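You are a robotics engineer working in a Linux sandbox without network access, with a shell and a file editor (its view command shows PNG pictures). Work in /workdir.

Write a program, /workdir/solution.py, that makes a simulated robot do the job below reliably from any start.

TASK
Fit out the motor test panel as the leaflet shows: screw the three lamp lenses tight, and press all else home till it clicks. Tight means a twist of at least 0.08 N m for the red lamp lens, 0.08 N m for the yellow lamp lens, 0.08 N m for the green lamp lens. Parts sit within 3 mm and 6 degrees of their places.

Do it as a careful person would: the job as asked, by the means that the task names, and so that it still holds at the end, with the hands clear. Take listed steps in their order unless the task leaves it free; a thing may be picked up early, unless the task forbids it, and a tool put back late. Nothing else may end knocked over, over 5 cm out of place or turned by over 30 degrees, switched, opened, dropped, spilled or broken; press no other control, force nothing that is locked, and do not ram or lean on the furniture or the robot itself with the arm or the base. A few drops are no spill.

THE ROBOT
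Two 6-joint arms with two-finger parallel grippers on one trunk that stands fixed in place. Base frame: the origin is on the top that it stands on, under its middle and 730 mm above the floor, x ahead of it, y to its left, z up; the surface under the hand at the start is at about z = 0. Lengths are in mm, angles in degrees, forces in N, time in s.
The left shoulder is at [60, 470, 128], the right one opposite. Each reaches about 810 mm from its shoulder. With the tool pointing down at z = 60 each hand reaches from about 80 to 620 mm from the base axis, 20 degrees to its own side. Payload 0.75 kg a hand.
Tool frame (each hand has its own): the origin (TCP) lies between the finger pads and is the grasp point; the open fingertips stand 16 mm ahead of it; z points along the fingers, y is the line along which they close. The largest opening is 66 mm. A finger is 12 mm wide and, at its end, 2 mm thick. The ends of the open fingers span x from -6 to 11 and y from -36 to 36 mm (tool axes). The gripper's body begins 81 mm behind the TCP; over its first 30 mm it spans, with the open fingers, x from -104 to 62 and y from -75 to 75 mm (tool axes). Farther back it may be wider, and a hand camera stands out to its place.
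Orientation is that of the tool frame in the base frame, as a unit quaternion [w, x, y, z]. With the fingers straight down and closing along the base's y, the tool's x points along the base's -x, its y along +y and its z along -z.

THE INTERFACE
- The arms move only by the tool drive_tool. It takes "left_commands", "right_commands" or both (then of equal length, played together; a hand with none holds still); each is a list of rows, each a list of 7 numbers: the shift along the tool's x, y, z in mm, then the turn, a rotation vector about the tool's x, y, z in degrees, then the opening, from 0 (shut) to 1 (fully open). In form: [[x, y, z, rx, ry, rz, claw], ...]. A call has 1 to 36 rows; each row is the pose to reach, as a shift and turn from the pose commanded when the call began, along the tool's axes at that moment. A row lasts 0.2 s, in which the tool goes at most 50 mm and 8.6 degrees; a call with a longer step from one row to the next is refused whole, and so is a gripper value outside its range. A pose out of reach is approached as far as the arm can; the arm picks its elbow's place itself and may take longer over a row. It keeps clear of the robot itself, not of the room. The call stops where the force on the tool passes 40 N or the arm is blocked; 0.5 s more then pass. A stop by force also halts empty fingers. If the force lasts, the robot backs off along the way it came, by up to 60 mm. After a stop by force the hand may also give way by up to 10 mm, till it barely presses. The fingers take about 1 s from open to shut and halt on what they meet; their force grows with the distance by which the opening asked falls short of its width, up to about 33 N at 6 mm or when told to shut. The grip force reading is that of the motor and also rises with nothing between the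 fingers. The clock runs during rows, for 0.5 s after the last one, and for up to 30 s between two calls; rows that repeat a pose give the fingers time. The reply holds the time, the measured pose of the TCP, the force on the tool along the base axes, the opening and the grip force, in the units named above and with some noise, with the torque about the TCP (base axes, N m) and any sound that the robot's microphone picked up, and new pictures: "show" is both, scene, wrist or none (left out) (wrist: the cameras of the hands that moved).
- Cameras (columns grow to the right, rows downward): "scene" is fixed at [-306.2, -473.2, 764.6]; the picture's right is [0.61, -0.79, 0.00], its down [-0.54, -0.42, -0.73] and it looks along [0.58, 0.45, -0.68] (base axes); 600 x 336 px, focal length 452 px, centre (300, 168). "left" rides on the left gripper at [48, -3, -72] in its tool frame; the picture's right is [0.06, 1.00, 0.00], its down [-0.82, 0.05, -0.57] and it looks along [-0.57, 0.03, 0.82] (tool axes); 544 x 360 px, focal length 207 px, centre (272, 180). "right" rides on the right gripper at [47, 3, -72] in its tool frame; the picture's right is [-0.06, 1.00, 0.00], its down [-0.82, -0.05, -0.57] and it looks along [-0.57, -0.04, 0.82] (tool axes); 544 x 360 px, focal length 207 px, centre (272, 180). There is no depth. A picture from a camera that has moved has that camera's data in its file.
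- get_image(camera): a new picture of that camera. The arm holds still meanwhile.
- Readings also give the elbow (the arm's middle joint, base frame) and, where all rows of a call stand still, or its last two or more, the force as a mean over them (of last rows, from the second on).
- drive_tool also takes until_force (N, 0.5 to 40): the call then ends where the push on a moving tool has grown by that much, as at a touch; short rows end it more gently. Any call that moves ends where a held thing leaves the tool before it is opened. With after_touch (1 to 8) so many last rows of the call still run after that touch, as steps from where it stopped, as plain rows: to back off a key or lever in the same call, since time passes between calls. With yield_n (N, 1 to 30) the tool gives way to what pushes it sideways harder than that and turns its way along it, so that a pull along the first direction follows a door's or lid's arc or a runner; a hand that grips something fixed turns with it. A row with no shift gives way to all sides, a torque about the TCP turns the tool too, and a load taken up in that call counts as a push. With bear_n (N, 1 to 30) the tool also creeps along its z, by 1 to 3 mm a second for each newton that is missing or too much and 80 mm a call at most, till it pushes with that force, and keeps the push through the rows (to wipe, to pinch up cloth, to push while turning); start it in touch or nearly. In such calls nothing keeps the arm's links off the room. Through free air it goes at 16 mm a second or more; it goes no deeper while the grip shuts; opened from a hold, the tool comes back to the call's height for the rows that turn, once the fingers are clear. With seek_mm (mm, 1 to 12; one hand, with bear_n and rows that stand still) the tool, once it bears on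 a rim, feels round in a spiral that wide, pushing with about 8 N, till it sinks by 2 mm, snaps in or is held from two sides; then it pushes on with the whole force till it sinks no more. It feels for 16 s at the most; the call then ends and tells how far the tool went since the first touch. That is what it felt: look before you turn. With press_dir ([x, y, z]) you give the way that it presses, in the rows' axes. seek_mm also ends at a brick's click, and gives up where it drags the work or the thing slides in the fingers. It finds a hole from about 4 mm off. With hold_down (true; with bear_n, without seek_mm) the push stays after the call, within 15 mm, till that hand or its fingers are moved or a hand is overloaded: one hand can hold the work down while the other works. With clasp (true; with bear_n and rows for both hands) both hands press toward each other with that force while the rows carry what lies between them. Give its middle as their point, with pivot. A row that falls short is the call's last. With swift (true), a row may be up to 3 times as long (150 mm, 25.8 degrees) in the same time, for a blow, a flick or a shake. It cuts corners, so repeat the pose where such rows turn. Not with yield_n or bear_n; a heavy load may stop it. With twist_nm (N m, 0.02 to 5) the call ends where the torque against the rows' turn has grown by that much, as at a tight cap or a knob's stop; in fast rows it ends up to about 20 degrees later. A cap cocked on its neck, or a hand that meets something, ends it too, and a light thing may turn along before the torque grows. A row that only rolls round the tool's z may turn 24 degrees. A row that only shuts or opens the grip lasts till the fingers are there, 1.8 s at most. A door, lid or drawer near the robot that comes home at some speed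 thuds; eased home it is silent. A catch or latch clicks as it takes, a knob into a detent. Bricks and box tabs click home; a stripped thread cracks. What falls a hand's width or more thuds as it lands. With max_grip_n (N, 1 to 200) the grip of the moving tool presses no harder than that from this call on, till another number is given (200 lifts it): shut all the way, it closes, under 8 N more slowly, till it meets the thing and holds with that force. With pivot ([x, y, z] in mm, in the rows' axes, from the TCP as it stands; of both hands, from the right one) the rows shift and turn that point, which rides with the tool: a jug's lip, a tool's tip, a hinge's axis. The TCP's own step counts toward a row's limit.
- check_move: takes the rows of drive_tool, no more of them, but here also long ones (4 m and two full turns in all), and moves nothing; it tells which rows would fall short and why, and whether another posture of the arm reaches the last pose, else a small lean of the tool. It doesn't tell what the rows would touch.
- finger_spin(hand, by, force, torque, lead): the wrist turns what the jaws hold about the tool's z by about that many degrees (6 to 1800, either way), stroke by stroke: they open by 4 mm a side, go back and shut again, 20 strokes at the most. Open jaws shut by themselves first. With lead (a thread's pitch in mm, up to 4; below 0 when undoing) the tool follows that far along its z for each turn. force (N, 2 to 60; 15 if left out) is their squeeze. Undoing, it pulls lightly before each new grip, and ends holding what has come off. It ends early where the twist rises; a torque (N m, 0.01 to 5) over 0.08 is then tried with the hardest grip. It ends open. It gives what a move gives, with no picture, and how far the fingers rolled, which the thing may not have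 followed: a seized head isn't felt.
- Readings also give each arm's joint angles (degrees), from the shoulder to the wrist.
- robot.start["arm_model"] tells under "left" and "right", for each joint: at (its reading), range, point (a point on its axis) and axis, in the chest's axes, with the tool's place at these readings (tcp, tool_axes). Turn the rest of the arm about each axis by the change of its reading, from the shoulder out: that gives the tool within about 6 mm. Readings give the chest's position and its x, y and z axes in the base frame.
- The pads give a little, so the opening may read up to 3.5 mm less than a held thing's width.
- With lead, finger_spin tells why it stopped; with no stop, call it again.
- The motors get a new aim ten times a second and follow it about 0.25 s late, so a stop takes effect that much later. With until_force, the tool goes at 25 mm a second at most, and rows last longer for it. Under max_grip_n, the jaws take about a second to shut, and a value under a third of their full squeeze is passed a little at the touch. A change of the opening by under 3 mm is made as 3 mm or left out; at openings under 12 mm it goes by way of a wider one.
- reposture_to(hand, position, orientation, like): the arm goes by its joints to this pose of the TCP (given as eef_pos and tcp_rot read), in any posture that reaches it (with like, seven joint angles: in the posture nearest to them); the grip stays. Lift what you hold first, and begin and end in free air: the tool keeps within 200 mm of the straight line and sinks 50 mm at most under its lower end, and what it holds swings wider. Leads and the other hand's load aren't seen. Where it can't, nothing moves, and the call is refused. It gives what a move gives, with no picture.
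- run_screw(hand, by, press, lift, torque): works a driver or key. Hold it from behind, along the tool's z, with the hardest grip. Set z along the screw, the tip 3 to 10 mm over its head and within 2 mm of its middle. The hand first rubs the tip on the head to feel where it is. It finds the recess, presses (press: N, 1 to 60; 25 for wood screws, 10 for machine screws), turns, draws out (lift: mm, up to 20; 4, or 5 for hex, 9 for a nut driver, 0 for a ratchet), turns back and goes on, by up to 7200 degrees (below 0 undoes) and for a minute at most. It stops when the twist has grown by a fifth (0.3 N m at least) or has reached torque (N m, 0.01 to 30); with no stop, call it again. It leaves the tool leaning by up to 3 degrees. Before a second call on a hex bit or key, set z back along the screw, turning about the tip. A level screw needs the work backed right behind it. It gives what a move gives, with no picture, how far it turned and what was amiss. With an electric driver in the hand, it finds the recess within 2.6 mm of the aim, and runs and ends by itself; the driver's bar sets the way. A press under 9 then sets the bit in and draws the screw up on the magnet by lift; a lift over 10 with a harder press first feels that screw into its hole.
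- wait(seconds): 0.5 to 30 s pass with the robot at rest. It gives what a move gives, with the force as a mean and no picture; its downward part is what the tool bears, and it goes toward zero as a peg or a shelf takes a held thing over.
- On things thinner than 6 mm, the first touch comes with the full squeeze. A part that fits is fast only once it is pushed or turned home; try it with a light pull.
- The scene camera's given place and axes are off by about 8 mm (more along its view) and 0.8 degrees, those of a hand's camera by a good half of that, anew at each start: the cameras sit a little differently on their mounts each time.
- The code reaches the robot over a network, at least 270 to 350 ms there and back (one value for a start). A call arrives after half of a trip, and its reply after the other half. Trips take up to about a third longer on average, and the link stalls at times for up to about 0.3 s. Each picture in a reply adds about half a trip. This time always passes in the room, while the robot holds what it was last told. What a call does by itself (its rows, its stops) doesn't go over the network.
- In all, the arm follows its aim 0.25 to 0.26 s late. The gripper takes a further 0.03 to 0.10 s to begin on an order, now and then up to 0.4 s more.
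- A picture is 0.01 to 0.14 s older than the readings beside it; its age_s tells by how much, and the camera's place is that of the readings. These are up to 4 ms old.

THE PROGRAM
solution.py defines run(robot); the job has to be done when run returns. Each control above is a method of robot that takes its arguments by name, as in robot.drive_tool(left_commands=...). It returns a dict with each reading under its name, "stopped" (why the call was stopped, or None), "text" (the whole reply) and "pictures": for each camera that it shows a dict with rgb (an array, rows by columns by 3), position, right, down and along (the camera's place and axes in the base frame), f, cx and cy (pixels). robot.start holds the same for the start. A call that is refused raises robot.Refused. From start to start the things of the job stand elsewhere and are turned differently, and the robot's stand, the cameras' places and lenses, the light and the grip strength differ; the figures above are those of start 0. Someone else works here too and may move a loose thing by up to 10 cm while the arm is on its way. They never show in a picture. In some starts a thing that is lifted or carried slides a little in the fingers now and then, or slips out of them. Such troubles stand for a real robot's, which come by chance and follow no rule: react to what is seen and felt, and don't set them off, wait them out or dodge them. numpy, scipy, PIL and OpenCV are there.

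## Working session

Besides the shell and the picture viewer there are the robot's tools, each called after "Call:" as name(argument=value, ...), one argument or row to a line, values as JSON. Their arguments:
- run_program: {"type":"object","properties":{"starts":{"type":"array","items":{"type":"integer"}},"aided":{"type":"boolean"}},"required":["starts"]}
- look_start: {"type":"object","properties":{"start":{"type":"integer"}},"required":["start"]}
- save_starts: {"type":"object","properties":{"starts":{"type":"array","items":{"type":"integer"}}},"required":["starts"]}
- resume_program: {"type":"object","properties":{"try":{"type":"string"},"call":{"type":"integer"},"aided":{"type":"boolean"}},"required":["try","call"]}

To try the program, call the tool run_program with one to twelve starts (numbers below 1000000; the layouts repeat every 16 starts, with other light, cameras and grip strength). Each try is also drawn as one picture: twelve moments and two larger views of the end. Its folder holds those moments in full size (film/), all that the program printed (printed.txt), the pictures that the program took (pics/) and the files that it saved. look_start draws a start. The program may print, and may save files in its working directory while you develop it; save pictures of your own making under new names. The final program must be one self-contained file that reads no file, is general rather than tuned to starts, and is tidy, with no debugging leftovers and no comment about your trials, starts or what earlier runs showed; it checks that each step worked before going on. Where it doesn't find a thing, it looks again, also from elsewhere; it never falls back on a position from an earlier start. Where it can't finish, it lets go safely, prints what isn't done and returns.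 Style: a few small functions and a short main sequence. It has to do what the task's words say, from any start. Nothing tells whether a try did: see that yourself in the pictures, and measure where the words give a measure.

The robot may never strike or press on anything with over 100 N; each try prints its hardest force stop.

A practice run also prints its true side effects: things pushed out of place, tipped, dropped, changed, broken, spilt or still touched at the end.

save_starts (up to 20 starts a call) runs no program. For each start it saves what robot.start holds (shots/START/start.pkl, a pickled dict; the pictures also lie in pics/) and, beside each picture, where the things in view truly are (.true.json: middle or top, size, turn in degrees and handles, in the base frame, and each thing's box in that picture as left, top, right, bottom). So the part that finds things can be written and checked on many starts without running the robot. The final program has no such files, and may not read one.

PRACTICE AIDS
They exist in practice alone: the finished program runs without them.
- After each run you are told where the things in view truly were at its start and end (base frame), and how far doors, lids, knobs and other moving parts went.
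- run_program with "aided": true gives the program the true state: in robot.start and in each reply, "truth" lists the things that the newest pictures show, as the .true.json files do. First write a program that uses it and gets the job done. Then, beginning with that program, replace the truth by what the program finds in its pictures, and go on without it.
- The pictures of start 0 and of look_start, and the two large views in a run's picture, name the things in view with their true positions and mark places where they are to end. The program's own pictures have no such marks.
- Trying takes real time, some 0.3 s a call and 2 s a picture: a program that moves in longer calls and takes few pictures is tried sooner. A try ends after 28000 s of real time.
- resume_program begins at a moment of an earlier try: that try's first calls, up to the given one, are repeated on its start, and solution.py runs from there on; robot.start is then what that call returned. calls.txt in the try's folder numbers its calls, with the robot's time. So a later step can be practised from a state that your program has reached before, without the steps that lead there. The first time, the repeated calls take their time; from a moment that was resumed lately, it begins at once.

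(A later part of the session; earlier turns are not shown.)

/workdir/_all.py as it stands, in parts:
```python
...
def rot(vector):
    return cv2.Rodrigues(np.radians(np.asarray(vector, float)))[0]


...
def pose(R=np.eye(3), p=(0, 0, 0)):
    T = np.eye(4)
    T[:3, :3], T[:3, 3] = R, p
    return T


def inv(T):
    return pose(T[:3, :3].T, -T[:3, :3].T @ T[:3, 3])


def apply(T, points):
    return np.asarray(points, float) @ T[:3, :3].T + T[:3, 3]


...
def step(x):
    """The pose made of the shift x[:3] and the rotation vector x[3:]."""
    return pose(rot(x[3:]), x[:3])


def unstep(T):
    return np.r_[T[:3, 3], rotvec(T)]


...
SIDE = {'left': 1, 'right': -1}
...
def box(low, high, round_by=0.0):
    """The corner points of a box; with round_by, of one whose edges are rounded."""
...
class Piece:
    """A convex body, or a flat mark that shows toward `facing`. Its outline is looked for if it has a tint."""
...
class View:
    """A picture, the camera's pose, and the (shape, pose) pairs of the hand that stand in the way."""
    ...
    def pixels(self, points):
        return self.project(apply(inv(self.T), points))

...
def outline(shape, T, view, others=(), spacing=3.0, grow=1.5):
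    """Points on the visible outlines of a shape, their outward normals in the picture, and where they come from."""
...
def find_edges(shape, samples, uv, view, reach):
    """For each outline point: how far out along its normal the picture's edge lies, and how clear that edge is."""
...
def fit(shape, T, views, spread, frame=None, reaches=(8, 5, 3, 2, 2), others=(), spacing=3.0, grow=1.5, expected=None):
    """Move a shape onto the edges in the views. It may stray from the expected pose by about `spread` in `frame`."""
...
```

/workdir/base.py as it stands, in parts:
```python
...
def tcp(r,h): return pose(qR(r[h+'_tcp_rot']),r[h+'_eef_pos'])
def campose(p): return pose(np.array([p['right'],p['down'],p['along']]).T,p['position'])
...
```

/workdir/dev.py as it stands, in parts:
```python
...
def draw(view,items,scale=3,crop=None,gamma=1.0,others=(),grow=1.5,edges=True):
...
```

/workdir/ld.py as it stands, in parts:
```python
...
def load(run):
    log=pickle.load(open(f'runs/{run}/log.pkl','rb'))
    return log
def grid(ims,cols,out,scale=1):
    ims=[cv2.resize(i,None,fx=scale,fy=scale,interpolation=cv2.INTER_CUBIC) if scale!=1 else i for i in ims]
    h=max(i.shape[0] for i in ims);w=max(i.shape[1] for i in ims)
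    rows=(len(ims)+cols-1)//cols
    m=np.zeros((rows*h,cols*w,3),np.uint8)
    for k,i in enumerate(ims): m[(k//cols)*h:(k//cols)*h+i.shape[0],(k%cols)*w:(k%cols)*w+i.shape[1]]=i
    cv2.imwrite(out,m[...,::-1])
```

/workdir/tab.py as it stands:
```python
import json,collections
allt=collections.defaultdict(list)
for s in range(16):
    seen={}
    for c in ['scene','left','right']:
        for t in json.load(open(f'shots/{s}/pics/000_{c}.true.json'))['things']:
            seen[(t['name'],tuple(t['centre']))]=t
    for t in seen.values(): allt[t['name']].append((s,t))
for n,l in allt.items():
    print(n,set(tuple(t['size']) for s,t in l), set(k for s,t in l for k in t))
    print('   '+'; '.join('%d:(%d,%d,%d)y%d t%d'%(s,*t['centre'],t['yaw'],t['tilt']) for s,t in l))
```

```bash
cd /workdir; cat dev.py ld.py base.py g2.py g4.py
```

```text
"""development helpers: loads the src parts into one namespace"""
import glob,pickle,os,sys,time,json
_src=''.join(open(f).read() for f in sorted(glob.glob('/workdir/src/[a-y]_*.py')))
open('/workdir/_all.py','w').write(_src)
exec(compile(_src,'/workdir/_all.py','exec'),globals())
from ld import grid,load
import base as B
np.set_printoptions(suppress=True,precision=2,linewidth=200)
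def draw(view,items,scale=3,crop=None,gamma=1.0,others=(),grow=1.5,edges=True):
    im=np.clip(255*(np.clip(view.rgb,0,255)/255)**gamma,0,255).astype(np.uint8)
    im=cv2.resize(im,None,fx=scale,fy=scale,interpolation=cv2.INTER_CUBIC);allu=[]
    for shape,T in items:
        s=outline(shape,T,view,others,spacing=2.,grow=grow)
        if not len(s): continue
        uv,_=view.pixels(apply(T,s[:,:3]));allu.append(uv)
        gap,sure=find_edges(shape,s,uv,view,2)
        for p,g,c in zip((uv+.5)*scale-.5,gap,sure):
            cv2.circle(im,tuple(np.round(p).astype(int)),1,(0,255,255) if (abs(g)<.8 and c>.3) or not edges else (255,0,255),-1)
    if crop and allu:
        u=np.vstack(allu);c=(u.min(0)+u.max(0))/2*scale;h=crop*scale//2
        x0=int(np.clip(c[0]-h,0,im.shape[1]-2*h));y0=int(np.clip(c[1]-h,0,im.shape[0]-2*h))
        im=im[y0:y0+2*h,x0:x0+2*h]
    return im
def shape_ba(build,params,obs,free,rounds=4,reach=2,sig=3.,others=(),grow=1.5,pose_spread=(30,30,30,10,10,10)):
    """obs: list of [T, [views]]; refines the named params together with the poses"""
    params=dict(params);p0=dict(params)
    for it in range(rounds):
        shape=build(**params);alts=[build(**{**params,k:params[k]+.05}) for k in free]
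        A=np.diag([1/sig**2]*len(free));b=np.array([(p0[k]-params[k])/sig**2 for k in free]);ms=[]
        for o in obs:
            f=fit(shape,o[0],o[1],pose_spread,reaches=(3,2,2),others=others,grow=grow);o[0]=T=f.T;ms.append(f.match)
            JJ=[];gg=[];ww=[]
            for v in o[1]:
                s=outline(shape,T,v,others,spacing=2.,grow=grow)
                if not len(s): continue
                k,a,c=s[:,5:8].astype(int).T;w=s[:,8:9]
                def P(sh):
                    off=np.r_[0,np.cumsum([len(p.points) for p in sh])];V=np.vstack([p.points for p in sh])
                    return V[off[k]+a]*(1-w)+V[off[k]+c]*w
                uv,_=v.pixels(apply(T,s[:,:3]));gap,sure=find_edges(shape,s,uv,v,reach)
                d=lambda W:((v.pixels(W)[0]-uv)*s[:,3:5]).sum(1)/.05
                JJ.append(np.array([d(apply(T,P(sh))) for sh in alts]+[d(apply(T@step(e*.05),s[:,:3])) for e in np.eye(6)]).T)
                gg.append(gap);ww.append(sure/(1+(gap/(.4*reach))**2)**2*2)
            if not JJ: continue
            J=np.vstack(JJ);g=np.concatenate(gg);w=np.concatenate(ww);H=J.T@(J*w[:,None]);r=J.T@(w*g);n=len(free)
            K=H[:n,n:]@np.linalg.inv(H[n:,n:]+np.diag(1/np.array(pose_spread,float)**2))
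            A+=H[:n,:n]-K@H[n:,:n];b+=r[:n]-K@r[n:]
        dx=np.linalg.solve(A,b)
        for k,d in zip(free,dx): params[k]+=d
    sd=np.sqrt(np.diag(np.linalg.inv(A)))
    print(', '.join('%s=%.2f(%.2f)'%(k,params[k],s) for k,s in zip(free,sd)));print('match',np.array(ms))
    return params
import pickle,numpy as np,cv2
from base import *
def load(run):
    log=pickle.load(open(f'runs/{run}/log.pkl','rb'))
    return log
def grid(ims,cols,out,scale=1):
    ims=[cv2.resize(i,None,fx=scale,fy=scale,interpolation=cv2.INTER_CUBIC) if scale!=1 else i for i in ims]
    h=max(i.shape[0] for i in ims);w=max(i.shape[1] for i in ims)
    rows=(len(ims)+cols-1)//cols
    m=np.zeros((rows*h,cols*w,3),np.uint8)
    for k,i in enumerate(ims): m[(k//cols)*h:(k//cols)*h+i.shape[0],(k%cols)*w:(k%cols)*w+i.shape[1]]=i
    cv2.imwrite(out,m[...,::-1])
import numpy as np, time, pickle, os
from scipy.spatial.transform import Rotation as Rot
def rot(v): return Rot.from_rotvec(np.radians(v)).as_matrix()
def rv(R): return np.degrees(Rot.from_matrix(R).as_rotvec())
def pose(R=np.eye(3),p=(0,0,0)):
    T=np.eye(4);T[:3,:3]=R;T[:3,3]=p;return T
def inv(T): return pose(T[:3,:3].T,-T[:3,:3].T@T[:3,3])
def qR(q): return Rot.from_quat([q[1],q[2],q[3],q[0]]).as_matrix()
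def Rq(R):
    q=Rot.from_matrix(R).as_quat();return [float(q[3]),float(q[0]),float(q[1]),float(q[2])]
DOWN=np.diag([-1.,1,-1])
def down(p,yaw=0,lean=0,side=0): return pose(rot([0,0,yaw])@DOWN@rot([0,lean,0])@rot([side,0,0]),p)
def tcp(r,h): return pose(qR(r[h+'_tcp_rot']),r[h+'_eef_pos'])
def campose(p): return pose(np.array([p['right'],p['down'],p['along']]).T,p['position'])
SIDE={'left':1,'right':-1}
UP,FORE,HAND,BEND=305.94,300.0,199.8,11.31
def Rz(a): c,s=np.cos(np.radians(a)),np.sin(np.radians(a));return np.array([[c,-s,0],[s,c,0],[0,0,1.]])
def Ry(a): c,s=np.cos(np.radians(a)),np.sin(np.radians(a));return np.array([[c,0,s],[0,1.,0],[-s,0,c]])
def fk(h,q):
    m=-SIDE[h]
    A=Rz(m*q[0]);p=np.array([60,470*SIDE[h],128.])+A@Ry(q[1]+BEND)[:,2]*UP
    B=A@Ry(q[1]+q[2]);p=p+B[:,2]*FORE
    R=B@Rz(m*q[3])@Ry(q[4])@Rz(m*q[5])
    return pose(R,p+R[:,2]*HAND)
def ik(h,T,flip=False):
    m=-SIDE[h]
    w=T[:3,3]-T[:3,2]*HAND-[60,470*SIDE[h],128.]
    r=np.hypot(w[0],w[1]);d=np.hypot(r,w[2])
    if d>UP+FORE-.5: return None
    a=np.degrees(np.arctan2(w[1],w[0]))
    e=np.degrees(np.arccos((d*d-UP*UP-FORE*FORE)/(2*UP*FORE)))
    s=np.degrees(np.arctan2(r,w[2])-np.arccos((d*d+UP*UP-FORE*FORE)/(2*UP*d)))
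    W=(Rz(a)@Ry(s+e)).T@T[:3,:3]
    g=-1 if flip else 1
    q=np.degrees([np.arctan2(g*W[1,2],g*W[0,2]),g*np.arccos(np.clip(W[2,2],-1,1)),np.arctan2(g*W[2,1],-g*W[2,0])])
    return np.array([m*a,s-BEND,e+BEND,m*q[0],q[1],m*q[2]])
def jq(r,h): return np.array(r[h+'_joint angles'])[[0,1,3,4,5,6]]
from dev import *
def finger(s):
    return np.array([(x,s*y,z) for x,z,y0,y1 in [(6,16,0,1.5),(-3,16,0,1.5),(-26,-45,5,28),(16,-37,5,26),(26,-45,5,30),(26,-58,5,30),(-26,-80,5,30)] for y in (y0,y1)])
FING=[[Piece(finger(s))] for s in (1,-1)]
def mkview(p,T,gap=66,h='left'):
    M=pose(rot([-28.15,-26.4,83.65]),[47.6,-3,-71.3]) if h=='left' else pose(rot([-26.85,-28.5,90.2]),[47.4,2.9,-72.4])
    tool=T@inv(M)
    return View(p,T,[(F,tool@pose(p=(4,s*(gap/2-3)-2.5,-2))) for F,s in zip(FING,(1,-1))])
def panel(H,lx,ly,lp,lw,ll,lz,lh,lr,rx,ry,rp,rw,rz,ra,rb,rc,rr,fx,fy,fw,fl,fz,mx,my,mp,mr,mz,ax,ay,ar,az,bx,by,br,hx,hy):
    S=[Piece(plate((-hx,-hy),(hx,hy),[H],2),'grey',Z)]
    for k in (-1,0,1):
        c=np.array([lx,ly+k*lp]);e=np.array([ll,lw])
        S+=[Piece(plate(c-e,c+e,[H,lz],2)),Piece(plate(c-e,c+e,[lz],2),'light',Z)]
        S+=[Piece(lathe([(lr,lz)],c+(s*lh,0),16),'dark',Z) for s in (-1,1)]
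        S+=[Piece(lathe([(mr,mz)],(mx,my+k*mp)),'light',Z)]
    for k in (0,1):
        c=np.array([rx,ry-k*rp])
        S+=[Piece(plate(c-rw,c+rw,[H,rz],2),'dark')]+[Piece(lathe([(rr,rz)],c+o,16),'dark',Z) for o in ((ra,0),(-rb,rc),(-rb,-rc))]
    S+=[Piece(plate((fx-fw,fy-fl),(fx+fw,fy+fl),[H,fz],1),'dark')]
    S+=[Piece(lathe([(ar,az)],(ax,ay)),'light',Z),Piece(lathe([(br,az)],(bx,by)),'light',Z)]
    return S
P=dict(H=30,lx=-1,ly=-70.5,lp=35.5,lw=11.2,ll=20.3,lz=42,lh=9.6,lr=2.3,rx=71,ry=-36,rp=62,rw=20.4,rz=42,ra=10,rb=6.5,rc=9,rr=2.3,fx=0,fy=76,fw=29,fl=52,fz=34,mx=-74,my=0,mp=75,mr=15.7,mz=32,ax=72,ay=44,ar=18,az=40,bx=72,by=101,br=21,hx=105,hy=140)
if __name__=='__main__':
    L=load('003_start0');obs=[];S=panel(**P);ims=[]
    for r in L:
        if r['tag'] in ['l%d'%k for k in (0,1,2,3,4,5,6,7,8,9,10,12)]:
            v=mkview(r['pictures']['left'],B.campose(r['pictures']['left']))
            T0=pose(p=(280,50,0))
            best=max((fit(S,shifted(T0,d),[v],(20,20,20,5,5,5),frame=v.T,reaches=(16,12,8,5,3,2)) for d in [(0,0,7),(8,0,7),(-8,0,7),(0,8,7),(0,-8,7)]),key=lambda f:f.match)
            print(r['tag'],round(best.match,2),best.count,unstep(best.T));obs.append([best.T,[v]]);ims.append(draw(v,[(S,best.T)],2)[:500])
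    grid([ims[k] for k in (0,3,5,10)],2,'v/a.png',.85)
    pickle.dump(obs,open('obs_panel.pkl','wb')) if 0 else None
    P=shape_ba(panel,P,obs,[k for k in P if k not in('hx','hy','H')],rounds=4,reach=5)
    P=shape_ba(panel,P,obs,[k for k in P if k not in('hx','hy','H')],rounds=4,reach=2)
    S=panel(**P);grid([draw(obs[k][1][0],[(S,obs[k][0])],2)[:500] for k in (0,3,5,10,4,11)],2,'v/a.png',.85)
    pickle.dump((P,[o[0] for o in obs]),open('panelP.pkl','wb'))
from dev import *
def fuse_q(side,r,h):
    q=np.array(r[h+'_joint angles'])[[0,1,3,4,5,6]];T=B.tcp(r,h);F=forward(side,q)
    e=np.r_[T[:3,3]-F[:3,3],rotvec(T[:3,:3]@F[:3,:3].T)];W=np.array([10,10,10,15,15,15.])
    J=jacobian(side,q)*W[:,None]
    return q+np.linalg.solve(J.T@J+np.eye(6)/.035**2,J.T@(e*W))
if __name__=='__main__':
  R=[];d=[]
  for s in [16]+list(range(1,12)):
    for r in load('005_start%d'%s):
        h=r['h'];q=fuse_q(SIDE[h],r,h)
        d.append((forward(SIDE[h],np.array(r[h+'_joint angles'])[[0,1,3,4,5,6]])[:3,3]-r[h+'_eef_pos'])*[1,SIDE[h],1])
        R.append((s,SIDE[h],r['tag']=='fine',*q,*r['qc'],*(r['qd']-r['q0']),*(forward(SIDE[h],q)[:3,3]-forward(SIDE[h],r['qd'])[:3,3]),*(q-r['qd'])))
  print(np.mean(d,0),np.std(d,0))
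  R=np.array(R);q=R[:,3:9];qc=R[:,9:15];dq=R[:,15:21];fine=R[:,2]>0
  print('pos err big',R[~fine,21:24].mean(0),R[~fine,21:24].std(0),'fine',R[fine,21:24].mean(0),R[fine,21:24].std(0))
  sn=lambda a:np.sin(np.radians(a));cs=lambda a:np.cos(np.radians(a))
  p=q[:,1]+q[:,2]
  rad=sn(p)*cs(q[:,4])+cs(p)*sn(q[:,4])*cs(q[:,3])
  for j in range(6):
    e=(q-qc)[:,j];sg=np.sign(dq[:,j]);ok=~fine&(np.abs(dq[:,j])>1.5)
    A=[np.ones(len(q)),-sg]
    if j==1:A+=[sn(q[:,1]+11.2),sn(p),rad,-sg*sn(q[:,1]+11.2)]
    if j==2:A+=[sn(p),rad]
    if j==3:A+=[sn(p)*sn(q[:,3])*sn(q[:,4])]
    if j==4:A+=[sn(p)*cs(q[:,3])*cs(q[:,4])+cs(p)*sn(q[:,4])]
    A=np.array(A).T;x=np.linalg.lstsq(A[ok],e[ok],rcond=None)[0];res=e-A@x
    print(j,x,'res',res[ok].std().round(3),'small',res[fine&(np.abs(dq[:,j])>.05)].std().round(3),(res*sg)[fine&(np.abs(dq[:,j])>.05)].mean().round(3))
    print('    f per arm',np.array([(-res*sg)[ok&(R[:,0]==s)&(R[:,1]==h)].mean() for s in (16,1,2,3,4,5,6) for h in (1,-1)]))
    print('    g per arm',np.array([(res)[ok&(R[:,0]==s)&(R[:,1]==h)].mean() for s in (16,1,2,3,4,5,6) for h in (1,-1)]))
```

View /workdir/start0/pics/000_scene.png

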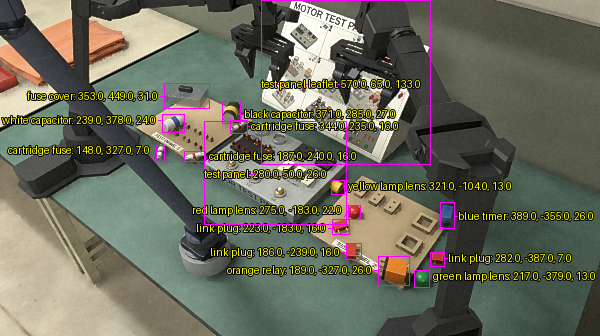

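```bash
cd /workdir; cat > t1.py <<'E'
from dev import *
ims=[]
for s in (16,3):
    L=load('005_start%d'%s)
    ims+=[r['pictures'][r['h']]['rgb'] for r in L if r['tag']=='survey']
grid(ims,3,'v/a.png')
E
python3 t1.py; python3 tab.py | head -40
```

```text
cartridge fuse {(14.0, 51.0, 14.0)} {'tilt', 'yaw', 'size', 'name', 'centre', 'foot_top_z', 'box'}
   0:(344,235,16)y83 t0; 0:(148,327,7)y131 t180; 0:(187,240,16)y-121 t0; 1:(234,204,16)y6 t0; 1:(160,192,7)y-164 t0; 1:(211,405,16)y48 t0; 2:(191,395,7)y-12 t0; 2:(225,421,16)y5 t0; 2:(391,301,16)y11 t0; 3:(372,208,16)y2 t0; 3:(270,429,13)y175 t15; 3:(257,318,16)y134 t0; 4:(230,278,16)y146 t0; 4:(280,233,16)y169 t0; 4:(369,354,16)y82 t0; 5:(437,331,7)y19 t79; 5:(286,445,16)y-31 t0; 5:(240,310,20)y-90 t0; 6:(214,227,16)y-177 t0; 6:(288,343,16)y29 t0; 6:(188,287,12)y-105 t12; 7:(294,151,7)y-87 t165; 7:(242,277,16)y-95 t0; 7:(211,421,7)y-54 t0; 8:(265,352,19)y-87 t10; 8:(175,358,7)y7 t100; 8:(326,307,16)y127 t0; 9:(279,156,16)y39 t0; 9:(407,222,7)y178 t0; 9:(179,219,16)y-160 t0; 10:(253,438,16)y-95 t0; 10:(219,505,16)y-169 t0; 10:(435,574,7)y32 t0; 11:(288,499,7)y-49 t108; 11:(344,398,16)y176 t0; 11:(233,250,16)y20 t0; 12:(226,287,16)y89 t0; 12:(411,151,7)y79 t170; 12:(405,285,16)y-156 t0; 13:(313,479,7)y-74 t0; 13:(155,230,12)y-85 t12; 13:(267,233,16)y145 t0; 14:(297,287,16)y-167 t0; 14:(253,489,16)y-155 t0; 14:(243,325,16)y151 t0; 15:(325,304,16)y-170 t0; 15:(197,302,7)y123 t180; 15:(215,355,13)y-75 t16
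fuse cover {(109.0, 65.0, 43.0)} {'tilt', 'yaw', 'size', 'name', 'centre', 'foot_top_z', 'box'}
   0:(353,449,31)y-66 t0; 1:(404,416,27)y-135 t5; 2:(328,425,31)y108 t0; 3:(386,372,31)y-76 t0; 4:(449,265,27)y-106 t8; 5:(380,428,31)y-7 t0; 6:(373,412,31)y-58 t0; 7:(315,388,31)y36 t0; 8:(446,390,29)y-20 t6; 9:(341,376,31)y-114 t0; 10:(355,511,31)y-65 t0; 11:(459,408,29)y-139 t7; 12:(445,422,27)y-68 t7; 13:(345,390,31)y-90 t0; 14:(442,407,31)y172 t0; 15:(460,381,29)y-1 t8
black capacitor {(36.0, 36.0, 60.0)} {'tilt', 'yaw', 'size', 'name', 'centre', 'foot_top_z', 'box'}
   0:(371,285,27)y117 t90; 1:(314,202,27)y110 t90; 2:(332,238,27)y16 t90; 3:(251,255,27)y-34 t90; 4:(360,269,27)y134 t90; 5:(308,259,18)y-91 t90; 6:(348,190,27)y39 t91; 7:(170,233,18)y176 t90; 8:(421,250,27)y-173 t89; 9:(171,333,27)y150 t90; 10:(394,363,27)y158 t90; 11:(514,266,18)y158 t90; 12:(233,347,27)y156 t90; 13:(92,319,18)y-29 t90; 14:(390,484,27)y-68 t90; 15:(279,375,27)y-163 t90
white capacitor {(30.0, 30.0, 52.0)} {'tilt', 'yaw', 'size', 'name', 'centre', 'foot_top_z', 'box'}
   0:(239,378,24)y-97 t90; 1:(285,405,24)y87 t90; 2:(446,445,20)y54 t101; 3:(415,246,24)y126 t90; 4:(277,483,20)y98 t79; 5:(198,495,24)y-21 t90; 6:(207,360,24)y52 t91; 7:(546,366,15)y38 t90; 8:(331,558,15)y-79 t90; 9:(319,219,24)y-150 t90; 10:(197,645,15)y-46 t90; 11:(252,429,24)y-1 t90; 12:(229,213,24)y73 t89; 13:(455,275,15)y-149 t90; 14:(333,486,24)y-27 t90; 15:(497,319,15)y9 t90
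link plug {(13.0, 32.0, 29.0)} {'tilt', 'yaw', 'size', 'name', 'centre', 'foot_top_z', 'box'}
   0:(282,-387,7)y142 t90; 0:(223,-183,16)y-107 t90; 0:(186,-239,16)y98 t90; 1:(153,-328,7)y167 t90; 1:(166,-201,9)y-180 t101; 1:(277,-353,26)y137 t0; 2:(293,-381,7)y-99 t90; 2:(211,-184,16)y-160 t90; 2:(143,-208,7)y163 t90; 3:(277,-309,16)y-161 t90; 3:(408,-328,16)y58 t90; 3:(472,-429,7)y-4 t90; 4:(452,-214,12)y-5 t90; 4:(224,-260,16)y158 t90; 4:(197,-153,7)y-31 t90; 5:(324,-269,26)y98 t0; 5:(212,-292,16)y-26 t90; 5:(417,-269,7)y81 t90; 6:(425,-355,7)y135 t90; 6:(306,-184,16)y133 t90; 6:(310,-312,16)y-139 t90; 7:(213,-240,9)y178 t101; 7:(352,-249,16)y-100 t90; 7:(420,-319,16)y-74 t90; 8:(430,-180,16)y-9 t90; 8:(373,-272,16)y-126 t90; 8:(243,-235,16)y91 t90; 9:(388,-211,7)y95 t90; 9:(216,-487,12)y-111 t92; 9:(341,-233,12)y90 t95; 10:(365,-259,16)y-105 t90; 10:(324,-94,16)y168 t90; 10:(430,-135,16)y-61 t90; 11:(338,-154,16)y132 t90; 11:(265,-372,9)y-90 t100; 11:(310,-120,9)y87 t101; 12:(381,-161,11)y90 t84; 12:(326,-199,16)y107 t90; 12:(216,-303,9)y174 t102; 13:(180,-386,7)y100 t90; 13:(269,-182,16)y-73 t90; 13:(294,-264,16)y152 t90; 14:(250,-253,16)y-83 t90; 14:(458,-153,9)y21 t101; 15:(359,-227,16)y130 t90; 15:(399,-332,16)y-96 t90; 15:(456,-333,9)y-7 t101
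orange relay {(34.0, 34.0, 54.0)} {'tilt', 'yaw', 'size', 'name', 'centre', 'foot_top_z', 'box'}
   0:(189,-327,26)y-92 t90; 1:(353,-432,17)y-11 t90; 2:(420,-321,22)y26 t90; 3:(219,-258,25)y-174 t107; 4:(288,-154,26)y-142 t90; 5:(306,-204,26)y88 t90; 6:(224,-438,17)y-19 t90; 7:(230,-368,26)y-72 t90; 8:(441,-324,26)y-4 t90; 9:(395,-433,26)y17 t90; 10:(250,-215,26)y2 t90; 11:(255,-291,26)y-13 t90; 12:(245,-205,26)y80 t90; 13:(387,-118,17)y80 t90; 14:(475,-297,21)y-31 t90; 15:(319,-315,26)y-100 t90
blue timer {(34.0, 34.0, 57.0)} {'tilt', 'yaw', 'size', 'name', 'centre', 'foot_top_z', 'box'}
   0:(389,-355,26)y-57 t90; 1:(277,-235,26)y155 t90; 2:(128,-313,17)y-168 t90; 3:(345,-264,26)y16 t90; 4:(222,-329,26)y40 t90; 5:(151,-223,22)y175 t102; 6:(182,-328,26)y145 t90; 7:(316,-371,40)y-94 t0; 8:(301,-235,26)y-40 t90; 9:(302,-499,21)y-68 t90; 10:(475,-192,17)y-109 t90; 11:(435,-290,26)y-56 t90; 12:(476,-324,17)y-97 t90; 13:(161,-214,24)y177 t102; 14:(465,-208,22)y0 t77; 15:(240,-205,26)y85 t90
red lamp lens {(27.0, 27.0, 25.0)} {'tilt', 'yaw', 'size', 'name', 'centre', 'foot_top_z', 'box'}
   0:(275,-183,22)y15 t0; 1:(210,-364,22)y-2 t0; 2:(270,-158,22)y-132 t0; 3:(251,-383,22)y168 t0; 4:(319,-267,22)y42 t0; 5:(287,-89,22)y-153 t0; 6:(409,-409,13)y-171 t0; 7:(333,-189,22)y52 t0; 8:(343,-118,17)y171 t25; 9:(384,-369,22)y-176 t0; 10:(403,-15,17)y-89 t22; 11:(254,-113,13)y179 t90; 12:(285,-401,22)y-154 t0; 13:(363,-449,13)y175 t88; 14:(209,-78,13)y1 t0; 15:(234,-370,22)y-70 t0
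yellow lamp lens {(27.0, 27.0, 25.0)} {'tilt', 'yaw', 'size', 'name', 'centre', 'foot_top_z', 'box'}
   0:(321,-104,13)y-2 t90; 1:(412,-202,13)y17 t0; 2:(415,-257,13)y-107 t0; 3:(288,-241,22)y-141 t0; 4:(278,-407,12)y3 t173; 5:(409,-187,17)y152 t25; 6:(316,-404,22)y-143 t0; 7:(327,-316,22)y22 t0; 8:(433,-262,22)y-61 t0; 9:(168,-262,17)y-76 t25; 10:(517,-40,13)y96 t90; 11:(465,-361,13)y-96 t0; 12:(233,-457,12)y168 t173; 13:(175,-274,22)y-55 t0; 14:(354,-150,22)y-149 t0
green lamp lens {(27.0, 27.0, 25.0)} {'tilt', 'yaw', 'size', 'name', 'centre', 'foot_top_z', 'box'}
   0:(217,-379,13)y146 t0; 1:(410,-424,13)y-174 t0; 2:(204,-376,13)y58 t0; 3:(445,-258,22)y-134 t0; 4:(497,-311,13)y76 t90; 5:(276,-329,13)y170 t0; 6:(148,-150,12)y-17 t173; 7:(304,-244,22)y-16 t0; 8:(206,-169,13)y3 t0; 9:(330,-397,22)y162 t0; 10:(517,-236,13)y-79 t90; 11:(146,-172,13)y106 t90; 12:(355,-295,22)y87 t0; 13:(402,-277,17)y77 t23; 14:(332,-225,22)y-99 t0; 15:(303,-226,22)y141 t0
test panel {(280.0, 210.0, 51.0)} {'tilt', 'yaw', 'size', 'name', 'centre', 'foot_top_z', 'box'}
   0:(280,50,26)y-90 t0; 1:(280,0,26)y-90 t0; 2:(280,50,26)y-90 t0; 3:(330,0,26)y-90 t0; 4:(330,50,26)y-90 t0; 5:(280,100,26)y-90 t0; 6:(280,0,26)y-90 t0; 7:(330,0,26)y-90 t0; 8:(330,50,26)y-90 t0; 9:(280,-50,26)y-90 t0; 10:(330,150,26)y-90 t0; 11:(330,50,26)y-90 t0; 12:(330,0,26)y-90 t0; 13:(280,50,26)y-90 t0; 14:(330,100,26)y-90 t0; 15:(330,0,26)y-90 t0
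test panel leaflet {(420.0, 193.0, 265.0)} {'tilt', 'yaw', 'size', 'name', 'centre', 'foot_top_z', 'box'}
   0:(570,65,133)y-93 t0; 1:(570,-36,133)y-90 t0; 9:(556,-63,133)y-95 t0; 10:(586,213,133)y-90 t0; 14:(627,23,133)y-89 t0; 15:(611,-90,133)y-86 t0
relay board {(230.0, 220.0, 20.0)} {'tilt', 'yaw', 'size', 'name', 'centre', 'foot_top_z', 'box'}
   2:(285,-245,10)y-90 t0; 3:(341,-309,10)y-84 t0; 4:(322,-249,10)y-99 t0; 6:(285,-295,10)y-90 t0; 7:(330,-297,10)y-94 t0; 8:(335,-245,10)y-90 t0; 11:(335,-245,10)y-90 t0; 12:(335,-295,10)y-90 t0; 13:(280,-250,10)y-93 t0; 14:(335,-195,10)y-90 t0; 15:(335,-295,10)y-90 t0
fuse board {(230.0, 220.0, 23.0)} {'tilt', 'yaw', 'size', 'name', 'centre', 'foot_top_z', 'box'}
   5:(285,395,12)y-90 t0
```

View /workdir/v/a.png

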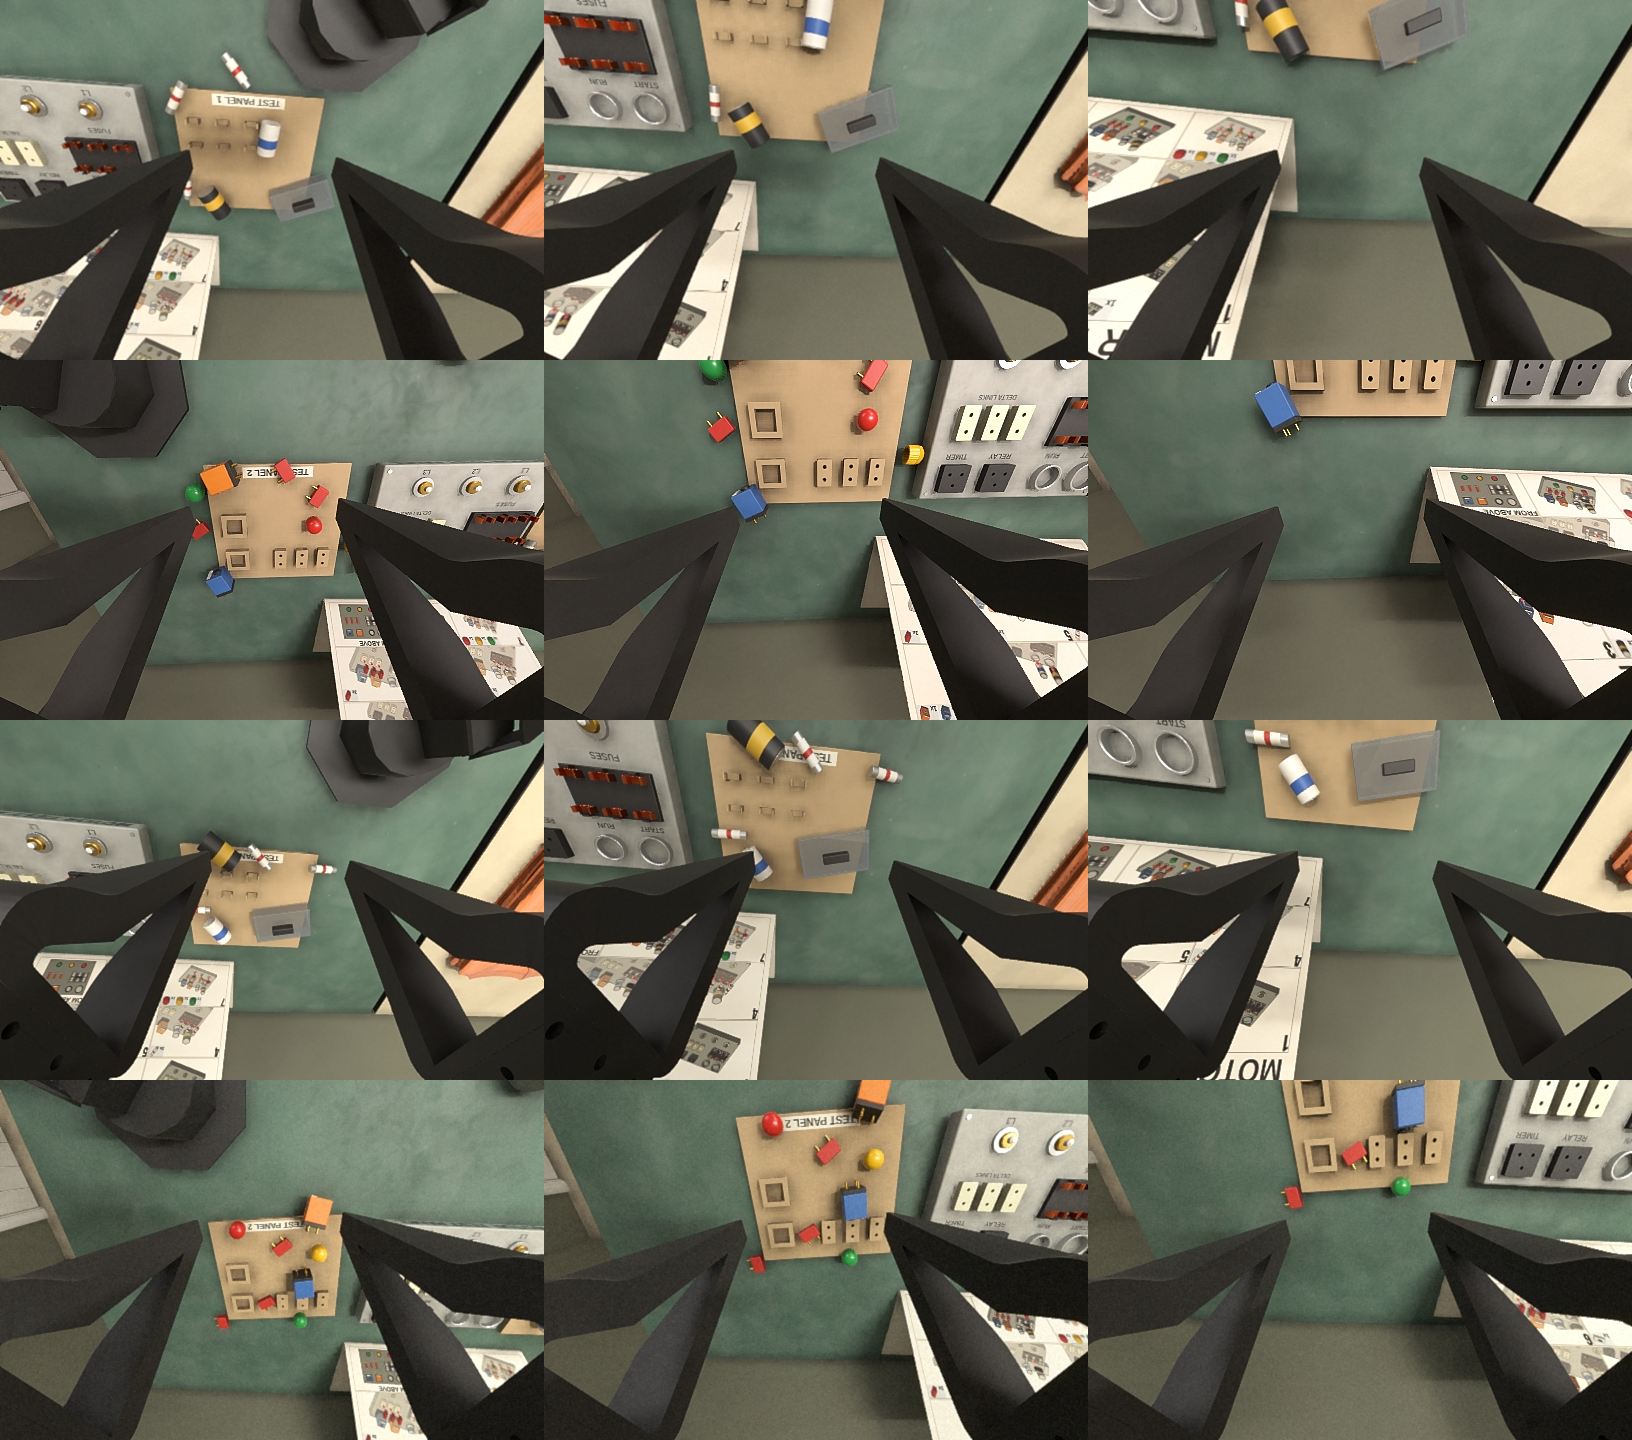

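```bash
cd /workdir; cat > t1.py <<'E'
from dev import *
ims=[]
L=load('005_start16')
for r in L:
    if r['tag']=='claw' and r['h']=='left':
        im=r['pictures']['left']['rgb'];print(r['left_finger_gap'])
        ims.append(cv2.resize((255*(im[120:]/255.)**.55).astype(np.uint8),None,fx=3,fy=3,interpolation=cv2.INTER_CUBIC))
grid(ims,1,'v/a.png')
E
python3 t1.py
```

```text
33.0
66.0
```

View /workdir/v/a.png

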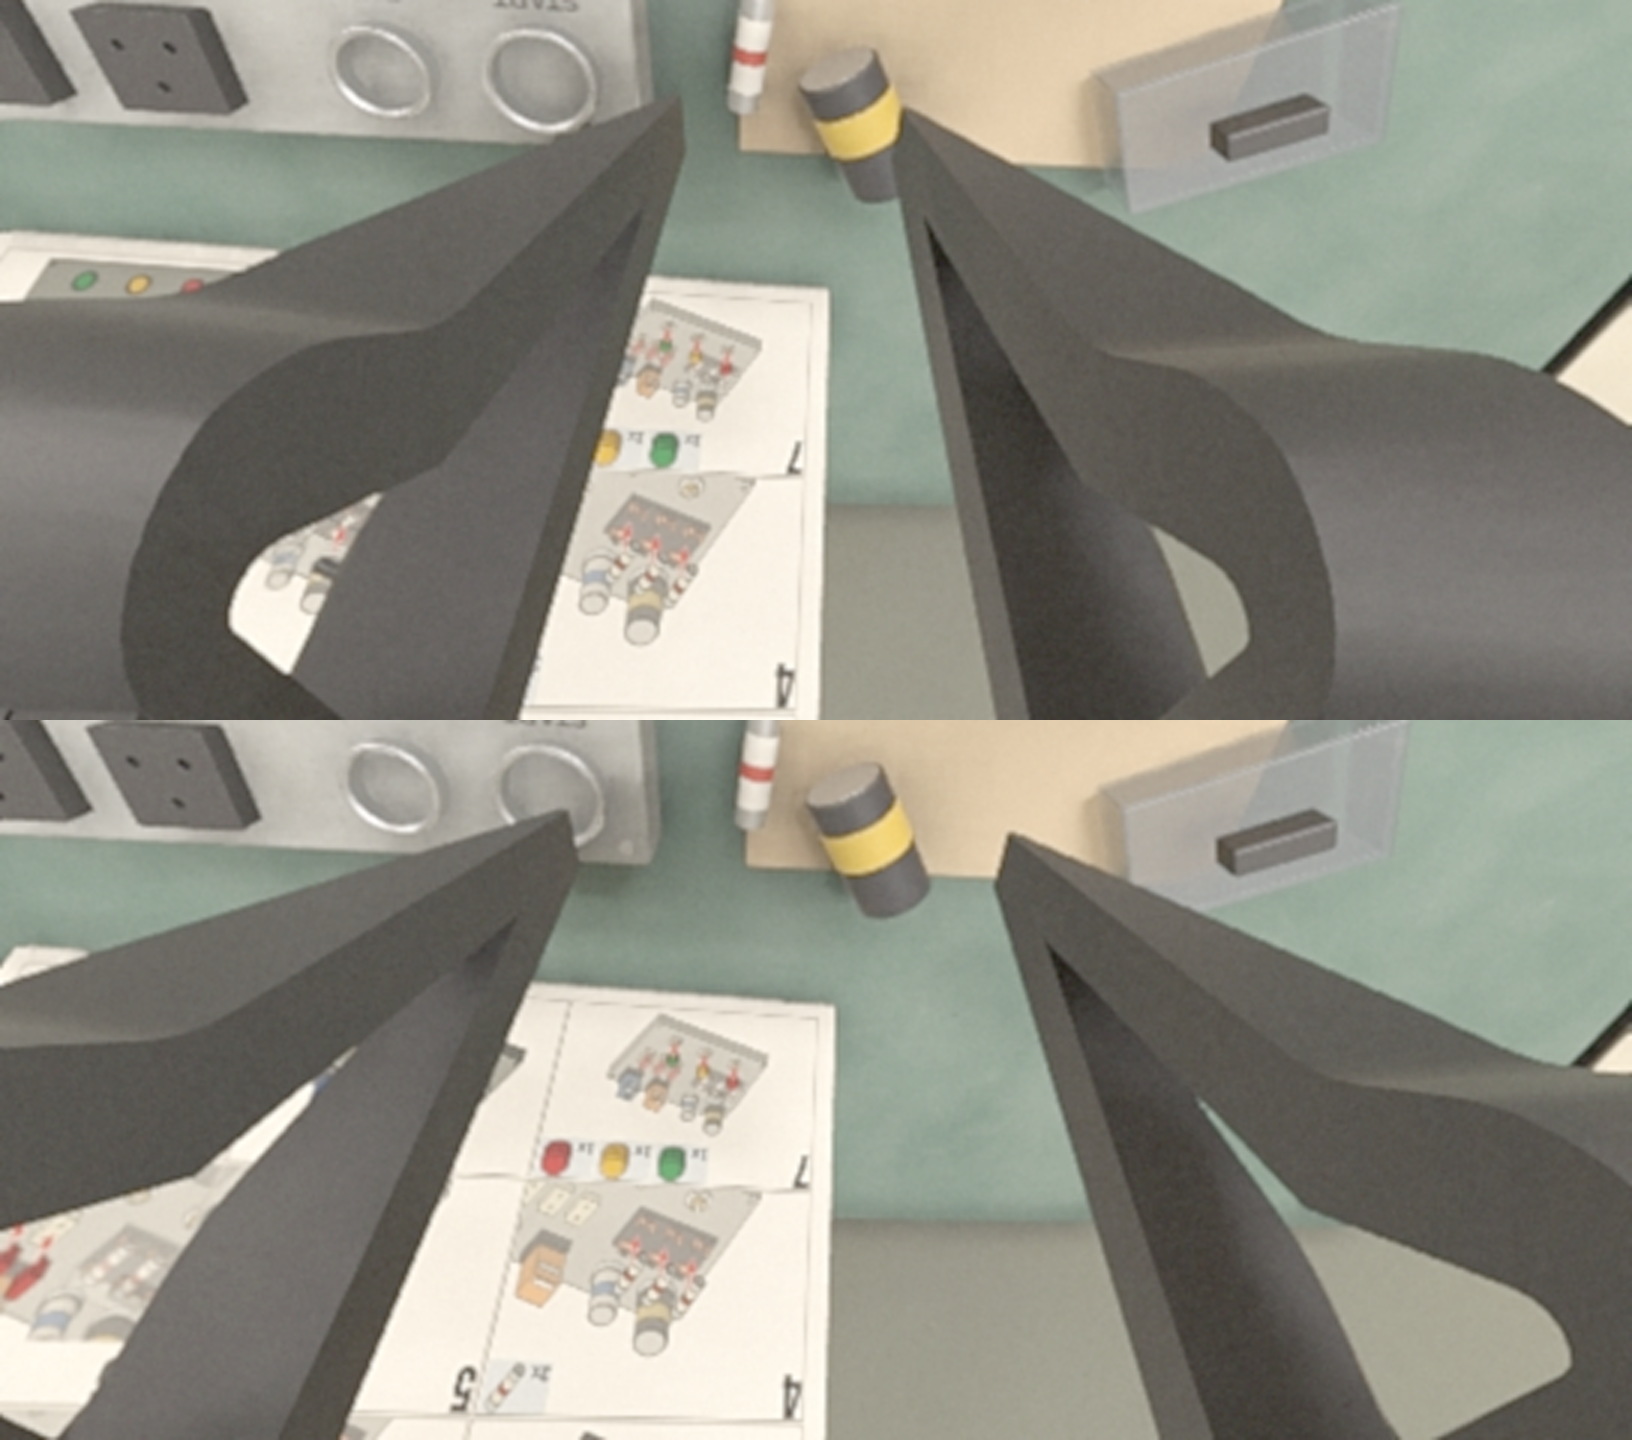

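```bash
cd /workdir; cat > h1.py <<'E'
from dev import *
MOUNT={'left':pose(rot([-28.15,-26.4,83.65]),[47.6,-3,-71.3]),'right':pose(rot([-26.85,-28.5,90.2]),[47.4,2.9,-72.4])}
def fingers(gap,xa,xb,y0,t,xc,yc,xd,yd):
    S=[]
    for s in (1,-1):
        P=np.array([(xa,y0,16),(xb,y0,16),(xa,y0+t,16),(xb,y0+t,16),(xc,yc,-34),(xc,yd*.6,-34),(xd,yd,-70),(xd,yd+20,-70),(xc,yc,-70)])
        Bq=box((-20,12,-85),(30,45,-33))
        S+=[Piece((P+[0,gap/2,0])*[1,s,1],'dark'),Piece((Bq+[0,gap/2,0])*[1,s,1])]
    return S
P=dict(xa=-3,xb=7,y0=0,t=1.5,xc=17,yc=24,xd=-25,yd=5)
def gather(s,h,n=6):
    L=[r for r in load('005_start%d'%s) if r['h']==h and r['pictures']]
    return L[:n+2]
if __name__=='__main__':
  obs=[]
  for s in [16]+list(range(1,12)):
    for h in SIDE:
        L=gather(s,h)
        M=inv(B.tcp(L[0],h))@B.campose(L[0]['pictures'][h])
        V=[(View(r['pictures'][h],M),r[h+'_finger_gap']) for r in L]
        if s in(16,1): print(h,unstep(M))
        op=[v for v,g in V if g>60][:4]
        S=fingers(66,**P)
        f=max((fit(S,pose(p=d),op,(5,5,6,.5,.5,.5),frame=M,reaches=(16,12,8,5,3,2),spacing=5,expected=np.eye(4)) for d in [(0,0,0),(5,0,0),(-5,0,0),(0,5,0),(0,-5,0)]),key=lambda f:f.match)
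        obs.append([f.T,V,M,s,h]);print(s,h,round(f.match,2),unstep(f.T))
  free=list(P)
  for it in range(8):
    reach=5 if it<3 else 2
    A=np.eye(len(free))*1e-3;b=np.zeros(len(free));keep=[]
    for o in obs:
        T,V,M=o[:3];JJ=[];gg=[];ww=[]
        for v,g in V:
            shape=fingers(g,**P);alts=[fingers(g,**{**P,k:P[k]+.05}) for k in free]
            s=outline(shape,T,v,spacing=4.)
            k,a,c=s[:,5:8].astype(int).T;w=s[:,8:9]
            def Pp(sh):
                off=np.r_[0,np.cumsum([len(p.points) for p in sh])];W=np.vstack([p.points for p in sh])
                return W[off[k]+a]*(1-w)+W[off[k]+c]*w
            uv,_=v.pixels(apply(T,s[:,:3]));gap,sure=find_edges(shape,s,uv,v,reach)
            d=lambda W:((v.pixels(W)[0]-uv)*s[:,3:5]).sum(1)/.05
            JJ.append(np.array([d(apply(T,Pp(sh))) for sh in alts]+[d(apply(M@step(e*.05)@inv(M)@T,s[:,:3])) for e in np.eye(6)]).T)
            gg.append(gap);ww.append(sure/(1+(gap/(.4*reach))**2)**2*(.1 if g>60 else .5))
        J=np.vstack(JJ);g=np.concatenate(gg);w=np.concatenate(ww);H=J.T@(J*w[:,None]);r=J.T@(w*g);n=len(free)
        pr=np.diag(1/np.array([3,3,5,.4,.4,.4])**2);Hi=np.linalg.inv(H[n:,n:]+pr);rn=r[n:]-pr@unstep(inv(M)@T@M)
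        K=H[:n,n:]@Hi;A+=H[:n,:n]-K@H[n:,:n];b+=r[:n]-K@rn;keep.append((Hi,rn,H[n:,:n],np.mean(np.abs(g[w>.03])<.5)))
    dx=np.linalg.solve(A,b)
    for k,d in zip(free,dx): P[k]+=d
    for o,(Hi,rn,Hc,m) in zip(obs,keep): o[0]=o[2]@step(Hi@(rn-Hc@dx))@inv(o[2])@o[0]
    print({k:round(float(v),2) for k,v in P.items()},np.mean([k[3] for k in keep]))
  print(np.sqrt(np.diag(np.linalg.inv(A))))
  E=np.array([unstep(inv(o[2])@inv(o[0])@o[2]) for o in obs]);print(E,E.mean(0),E.std(0))
  pickle.dump({(o[3],o[4]):inv(o[0])@o[2] for o in obs},open('mounts.pkl','wb'))
  ims=[]
  for o in (obs[0],obs[5],obs[10]):
    for v,g in o[1][3:5]: ims.append(draw(v,[(fingers(g,**P),o[0])],2,gamma=.6)[240:,150:950])
  grid(ims,2,'v/a.png')
E
time python3 h1.py
```

```text
left [ 48.24  -2.47 -71.19 -28.05 -26.46  83.58]
16 left 0.91 [-3.07 -3.31 -3.31  0.45  0.6   0.12]
right [ 47.61   3.52 -71.91 -26.85 -28.56  90.22]
16 right 0.83 [ 1.45 -2.68 -1.82  0.29  0.94  0.16]
left [ 47.19  -2.23 -71.25 -28.14 -26.58  83.69]
1 left 0.8 [ 5.38 -1.92  2.88  0.2   1.26  0.3 ]
right [ 47.01   2.62 -72.43 -26.89 -28.51  90.26]
1 right 0.8 [ 5.02 -0.1   0.25  0.04  1.4  -0.24]
2 left 0.83 [ 3.58 -1.56  4.1   0.03  1.23 -0.1 ]
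2 right 0.88 [-3.58 -0.99  5.6   0.58  0.76 -0.34]
3 left 0.84 [ 2.09  2.56  4.97 -0.34  0.7   0.31]
3 right 0.84 [ 3.45 -1.17  0.95  0.07  1.12  0.1 ]
4 left 0.79 [ 5.36 -3.13 -0.55  0.32  1.31  0.06]
4 right 0.88 [-0.19 -2.61  0.73  1.    1.09  0.46]
5 left 0.8 [ 2.   -2.73 -9.86 -0.07  0.32  0.25]
5 right 0.85 [-5.14 -5.   11.88  0.41  0.51  0.12]
6 left 0.79 [ 7.2   1.43  1.06 -0.14  1.31  0.01]
6 right 0.76 [ 5.97 -2.47 -2.55  0.83  1.25 -0.04]
7 left 0.82 [ 3.06 -3.61  0.16  0.52  1.6   0.35]
7 right 0.87 [-0.71  5.54  4.83 -0.26  1.03 -0.77]
8 left 0.88 [-6.98 -4.45 12.7   0.11  1.05  0.73]
8 right 0.81 [ 5.52 -3.28 -2.31  0.17  1.71 -0.08]
9 left 0.85 [0.54 0.05 5.39 0.42 0.28 0.05]
9 right 0.76 [ 3.98 -1.66 -4.25  0.1   0.19  0.28]
10 left 0.84 [ 1.77  0.83  3.65 -0.33  1.36 -0.05]
10 right 0.85 [-0.43 -0.28 -2.24  0.48  0.92 -0.31]
11 left 0.87 [-2.17  1.53 -3.59 -0.48  0.42 -0.13]
11 right 0.91 [-3.6  -3.92  0.17  0.41  0.77  0.44]
{'xa': -0.7, 'xb': 9.12, 'y0': -0.08, 't': 1.88, 'xc': 19.18, 'yc': 23.78, 'xd': -30.56, 'yd': 8.03} 0.7317201735403304
{'xa': -0.8, 'xb': 9.05, 'y0': -0.1, 't': 1.92, 'xc': 19.12, 'yc': 23.88, 'xd': -32.03, 'yd': 8.7} 0.9017896110263472
{'xa': -0.95, 'xb': 8.9, 'y0': -0.11, 't': 1.91, 'xc': 18.95, 'yc': 23.95, 'xd': -32.37, 'yd': 8.79} 0.9594042253921579
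{'xa': -1.04, 'xb': 8.79, 'y0': -0.11, 't': 1.9, 'xc': 18.87, 'yc': 23.83, 'xd': -32.5, 'yd': 8.78} 0.9822342317548552
{'xa': -1.17, 'xb': 8.67, 'y0': -0.11, 't': 1.87, 'xc': 18.74, 'yc': 23.82, 'xd': -32.64, 'yd': 8.78} 0.9841473177805934
{'xa': -1.32, 'xb': 8.52, 'y0': -0.11, 't': 1.87, 'xc': 18.59, 'yc': 23.81, 'xd': -32.8, 'yd': 8.78} 0.9838233528920469
{'xa': -1.49, 'xb': 8.36, 'y0': -0.11, 't': 1.87, 'xc': 18.42, 'yc': 23.82, 'xd': -32.98, 'yd': 8.78} 0.9832202308862875
{'xa': -1.67, 'xb': 8.17, 'y0': -0.11, 't': 1.87, 'xc': 18.23, 'yc': 23.82, 'xd': -33.16, 'yd': 8.78} 0.981833784577224
[0.27 0.27 0.05 0.22 0.25 0.43 0.27 0.09]
[[  3.12  -5.74   1.64   0.01   0.34   0.23]
 [  2.83  -1.35   2.79   0.04  -0.11  -0.07]
 [  1.27   4.41   1.56   0.08   0.38  -0.09]
 [  0.59   2.56   3.51  -0.06  -0.17   0.1 ]
 [  1.17   3.77  -0.59  -0.05   0.12   0.13]
 [  0.46  -1.33  -6.48  -0.12   0.1    0.54]
 [ -3.42   3.36  -2.28   0.36   0.42  -0.33]
 [  1.43   1.7    1.8   -0.01  -0.01  -0.21]
 [  2.82   2.55   4.76   0.11   0.11   0.22]
 [  1.62  -1.66  -0.11  -0.15   0.65   0.19]
 [  1.78  -5.39  10.46   0.03   0.59  -0.16]
 [  5.15   1.13 -12.12   0.15  -0.17   0.08]
 [ -2.05   4.96   4.28   0.2    0.11   0.05]
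 [  2.05   1.89   6.43   0.17   0.51   0.2 ]
 [  3.08   0.52   2.07  -0.5    0.42   0.12]
 [ -5.08   0.57  -3.61  -0.25  -0.4    0.47]
 [  4.66  -0.34 -14.25  -0.44   0.27  -0.5 ]
 [  3.88   0.99   5.31  -0.38  -0.09  -0.03]
 [ -1.09   2.72  -3.42   0.49   0.59   0.27]
 [  1.61  -0.91   7.07   0.15   0.38  -0.  ]
 [ -0.86   1.57  -1.28  -0.19  -0.04  -0.07]
 [ -0.07  -3.36   2.08  -0.04   0.09   0.45]
 [ -1.41  -4.77   2.6    0.52   0.01  -0.09]
 [  3.99  -4.57  -1.97  -0.11   0.03  -0.08]] [ 1.15  0.14  0.43 -0.    0.17  0.06] [2.47 3.07 5.54 0.25 0.27 0.24]
real	0m26.576s
user	0m25.753s
sys	0m0.873s
```

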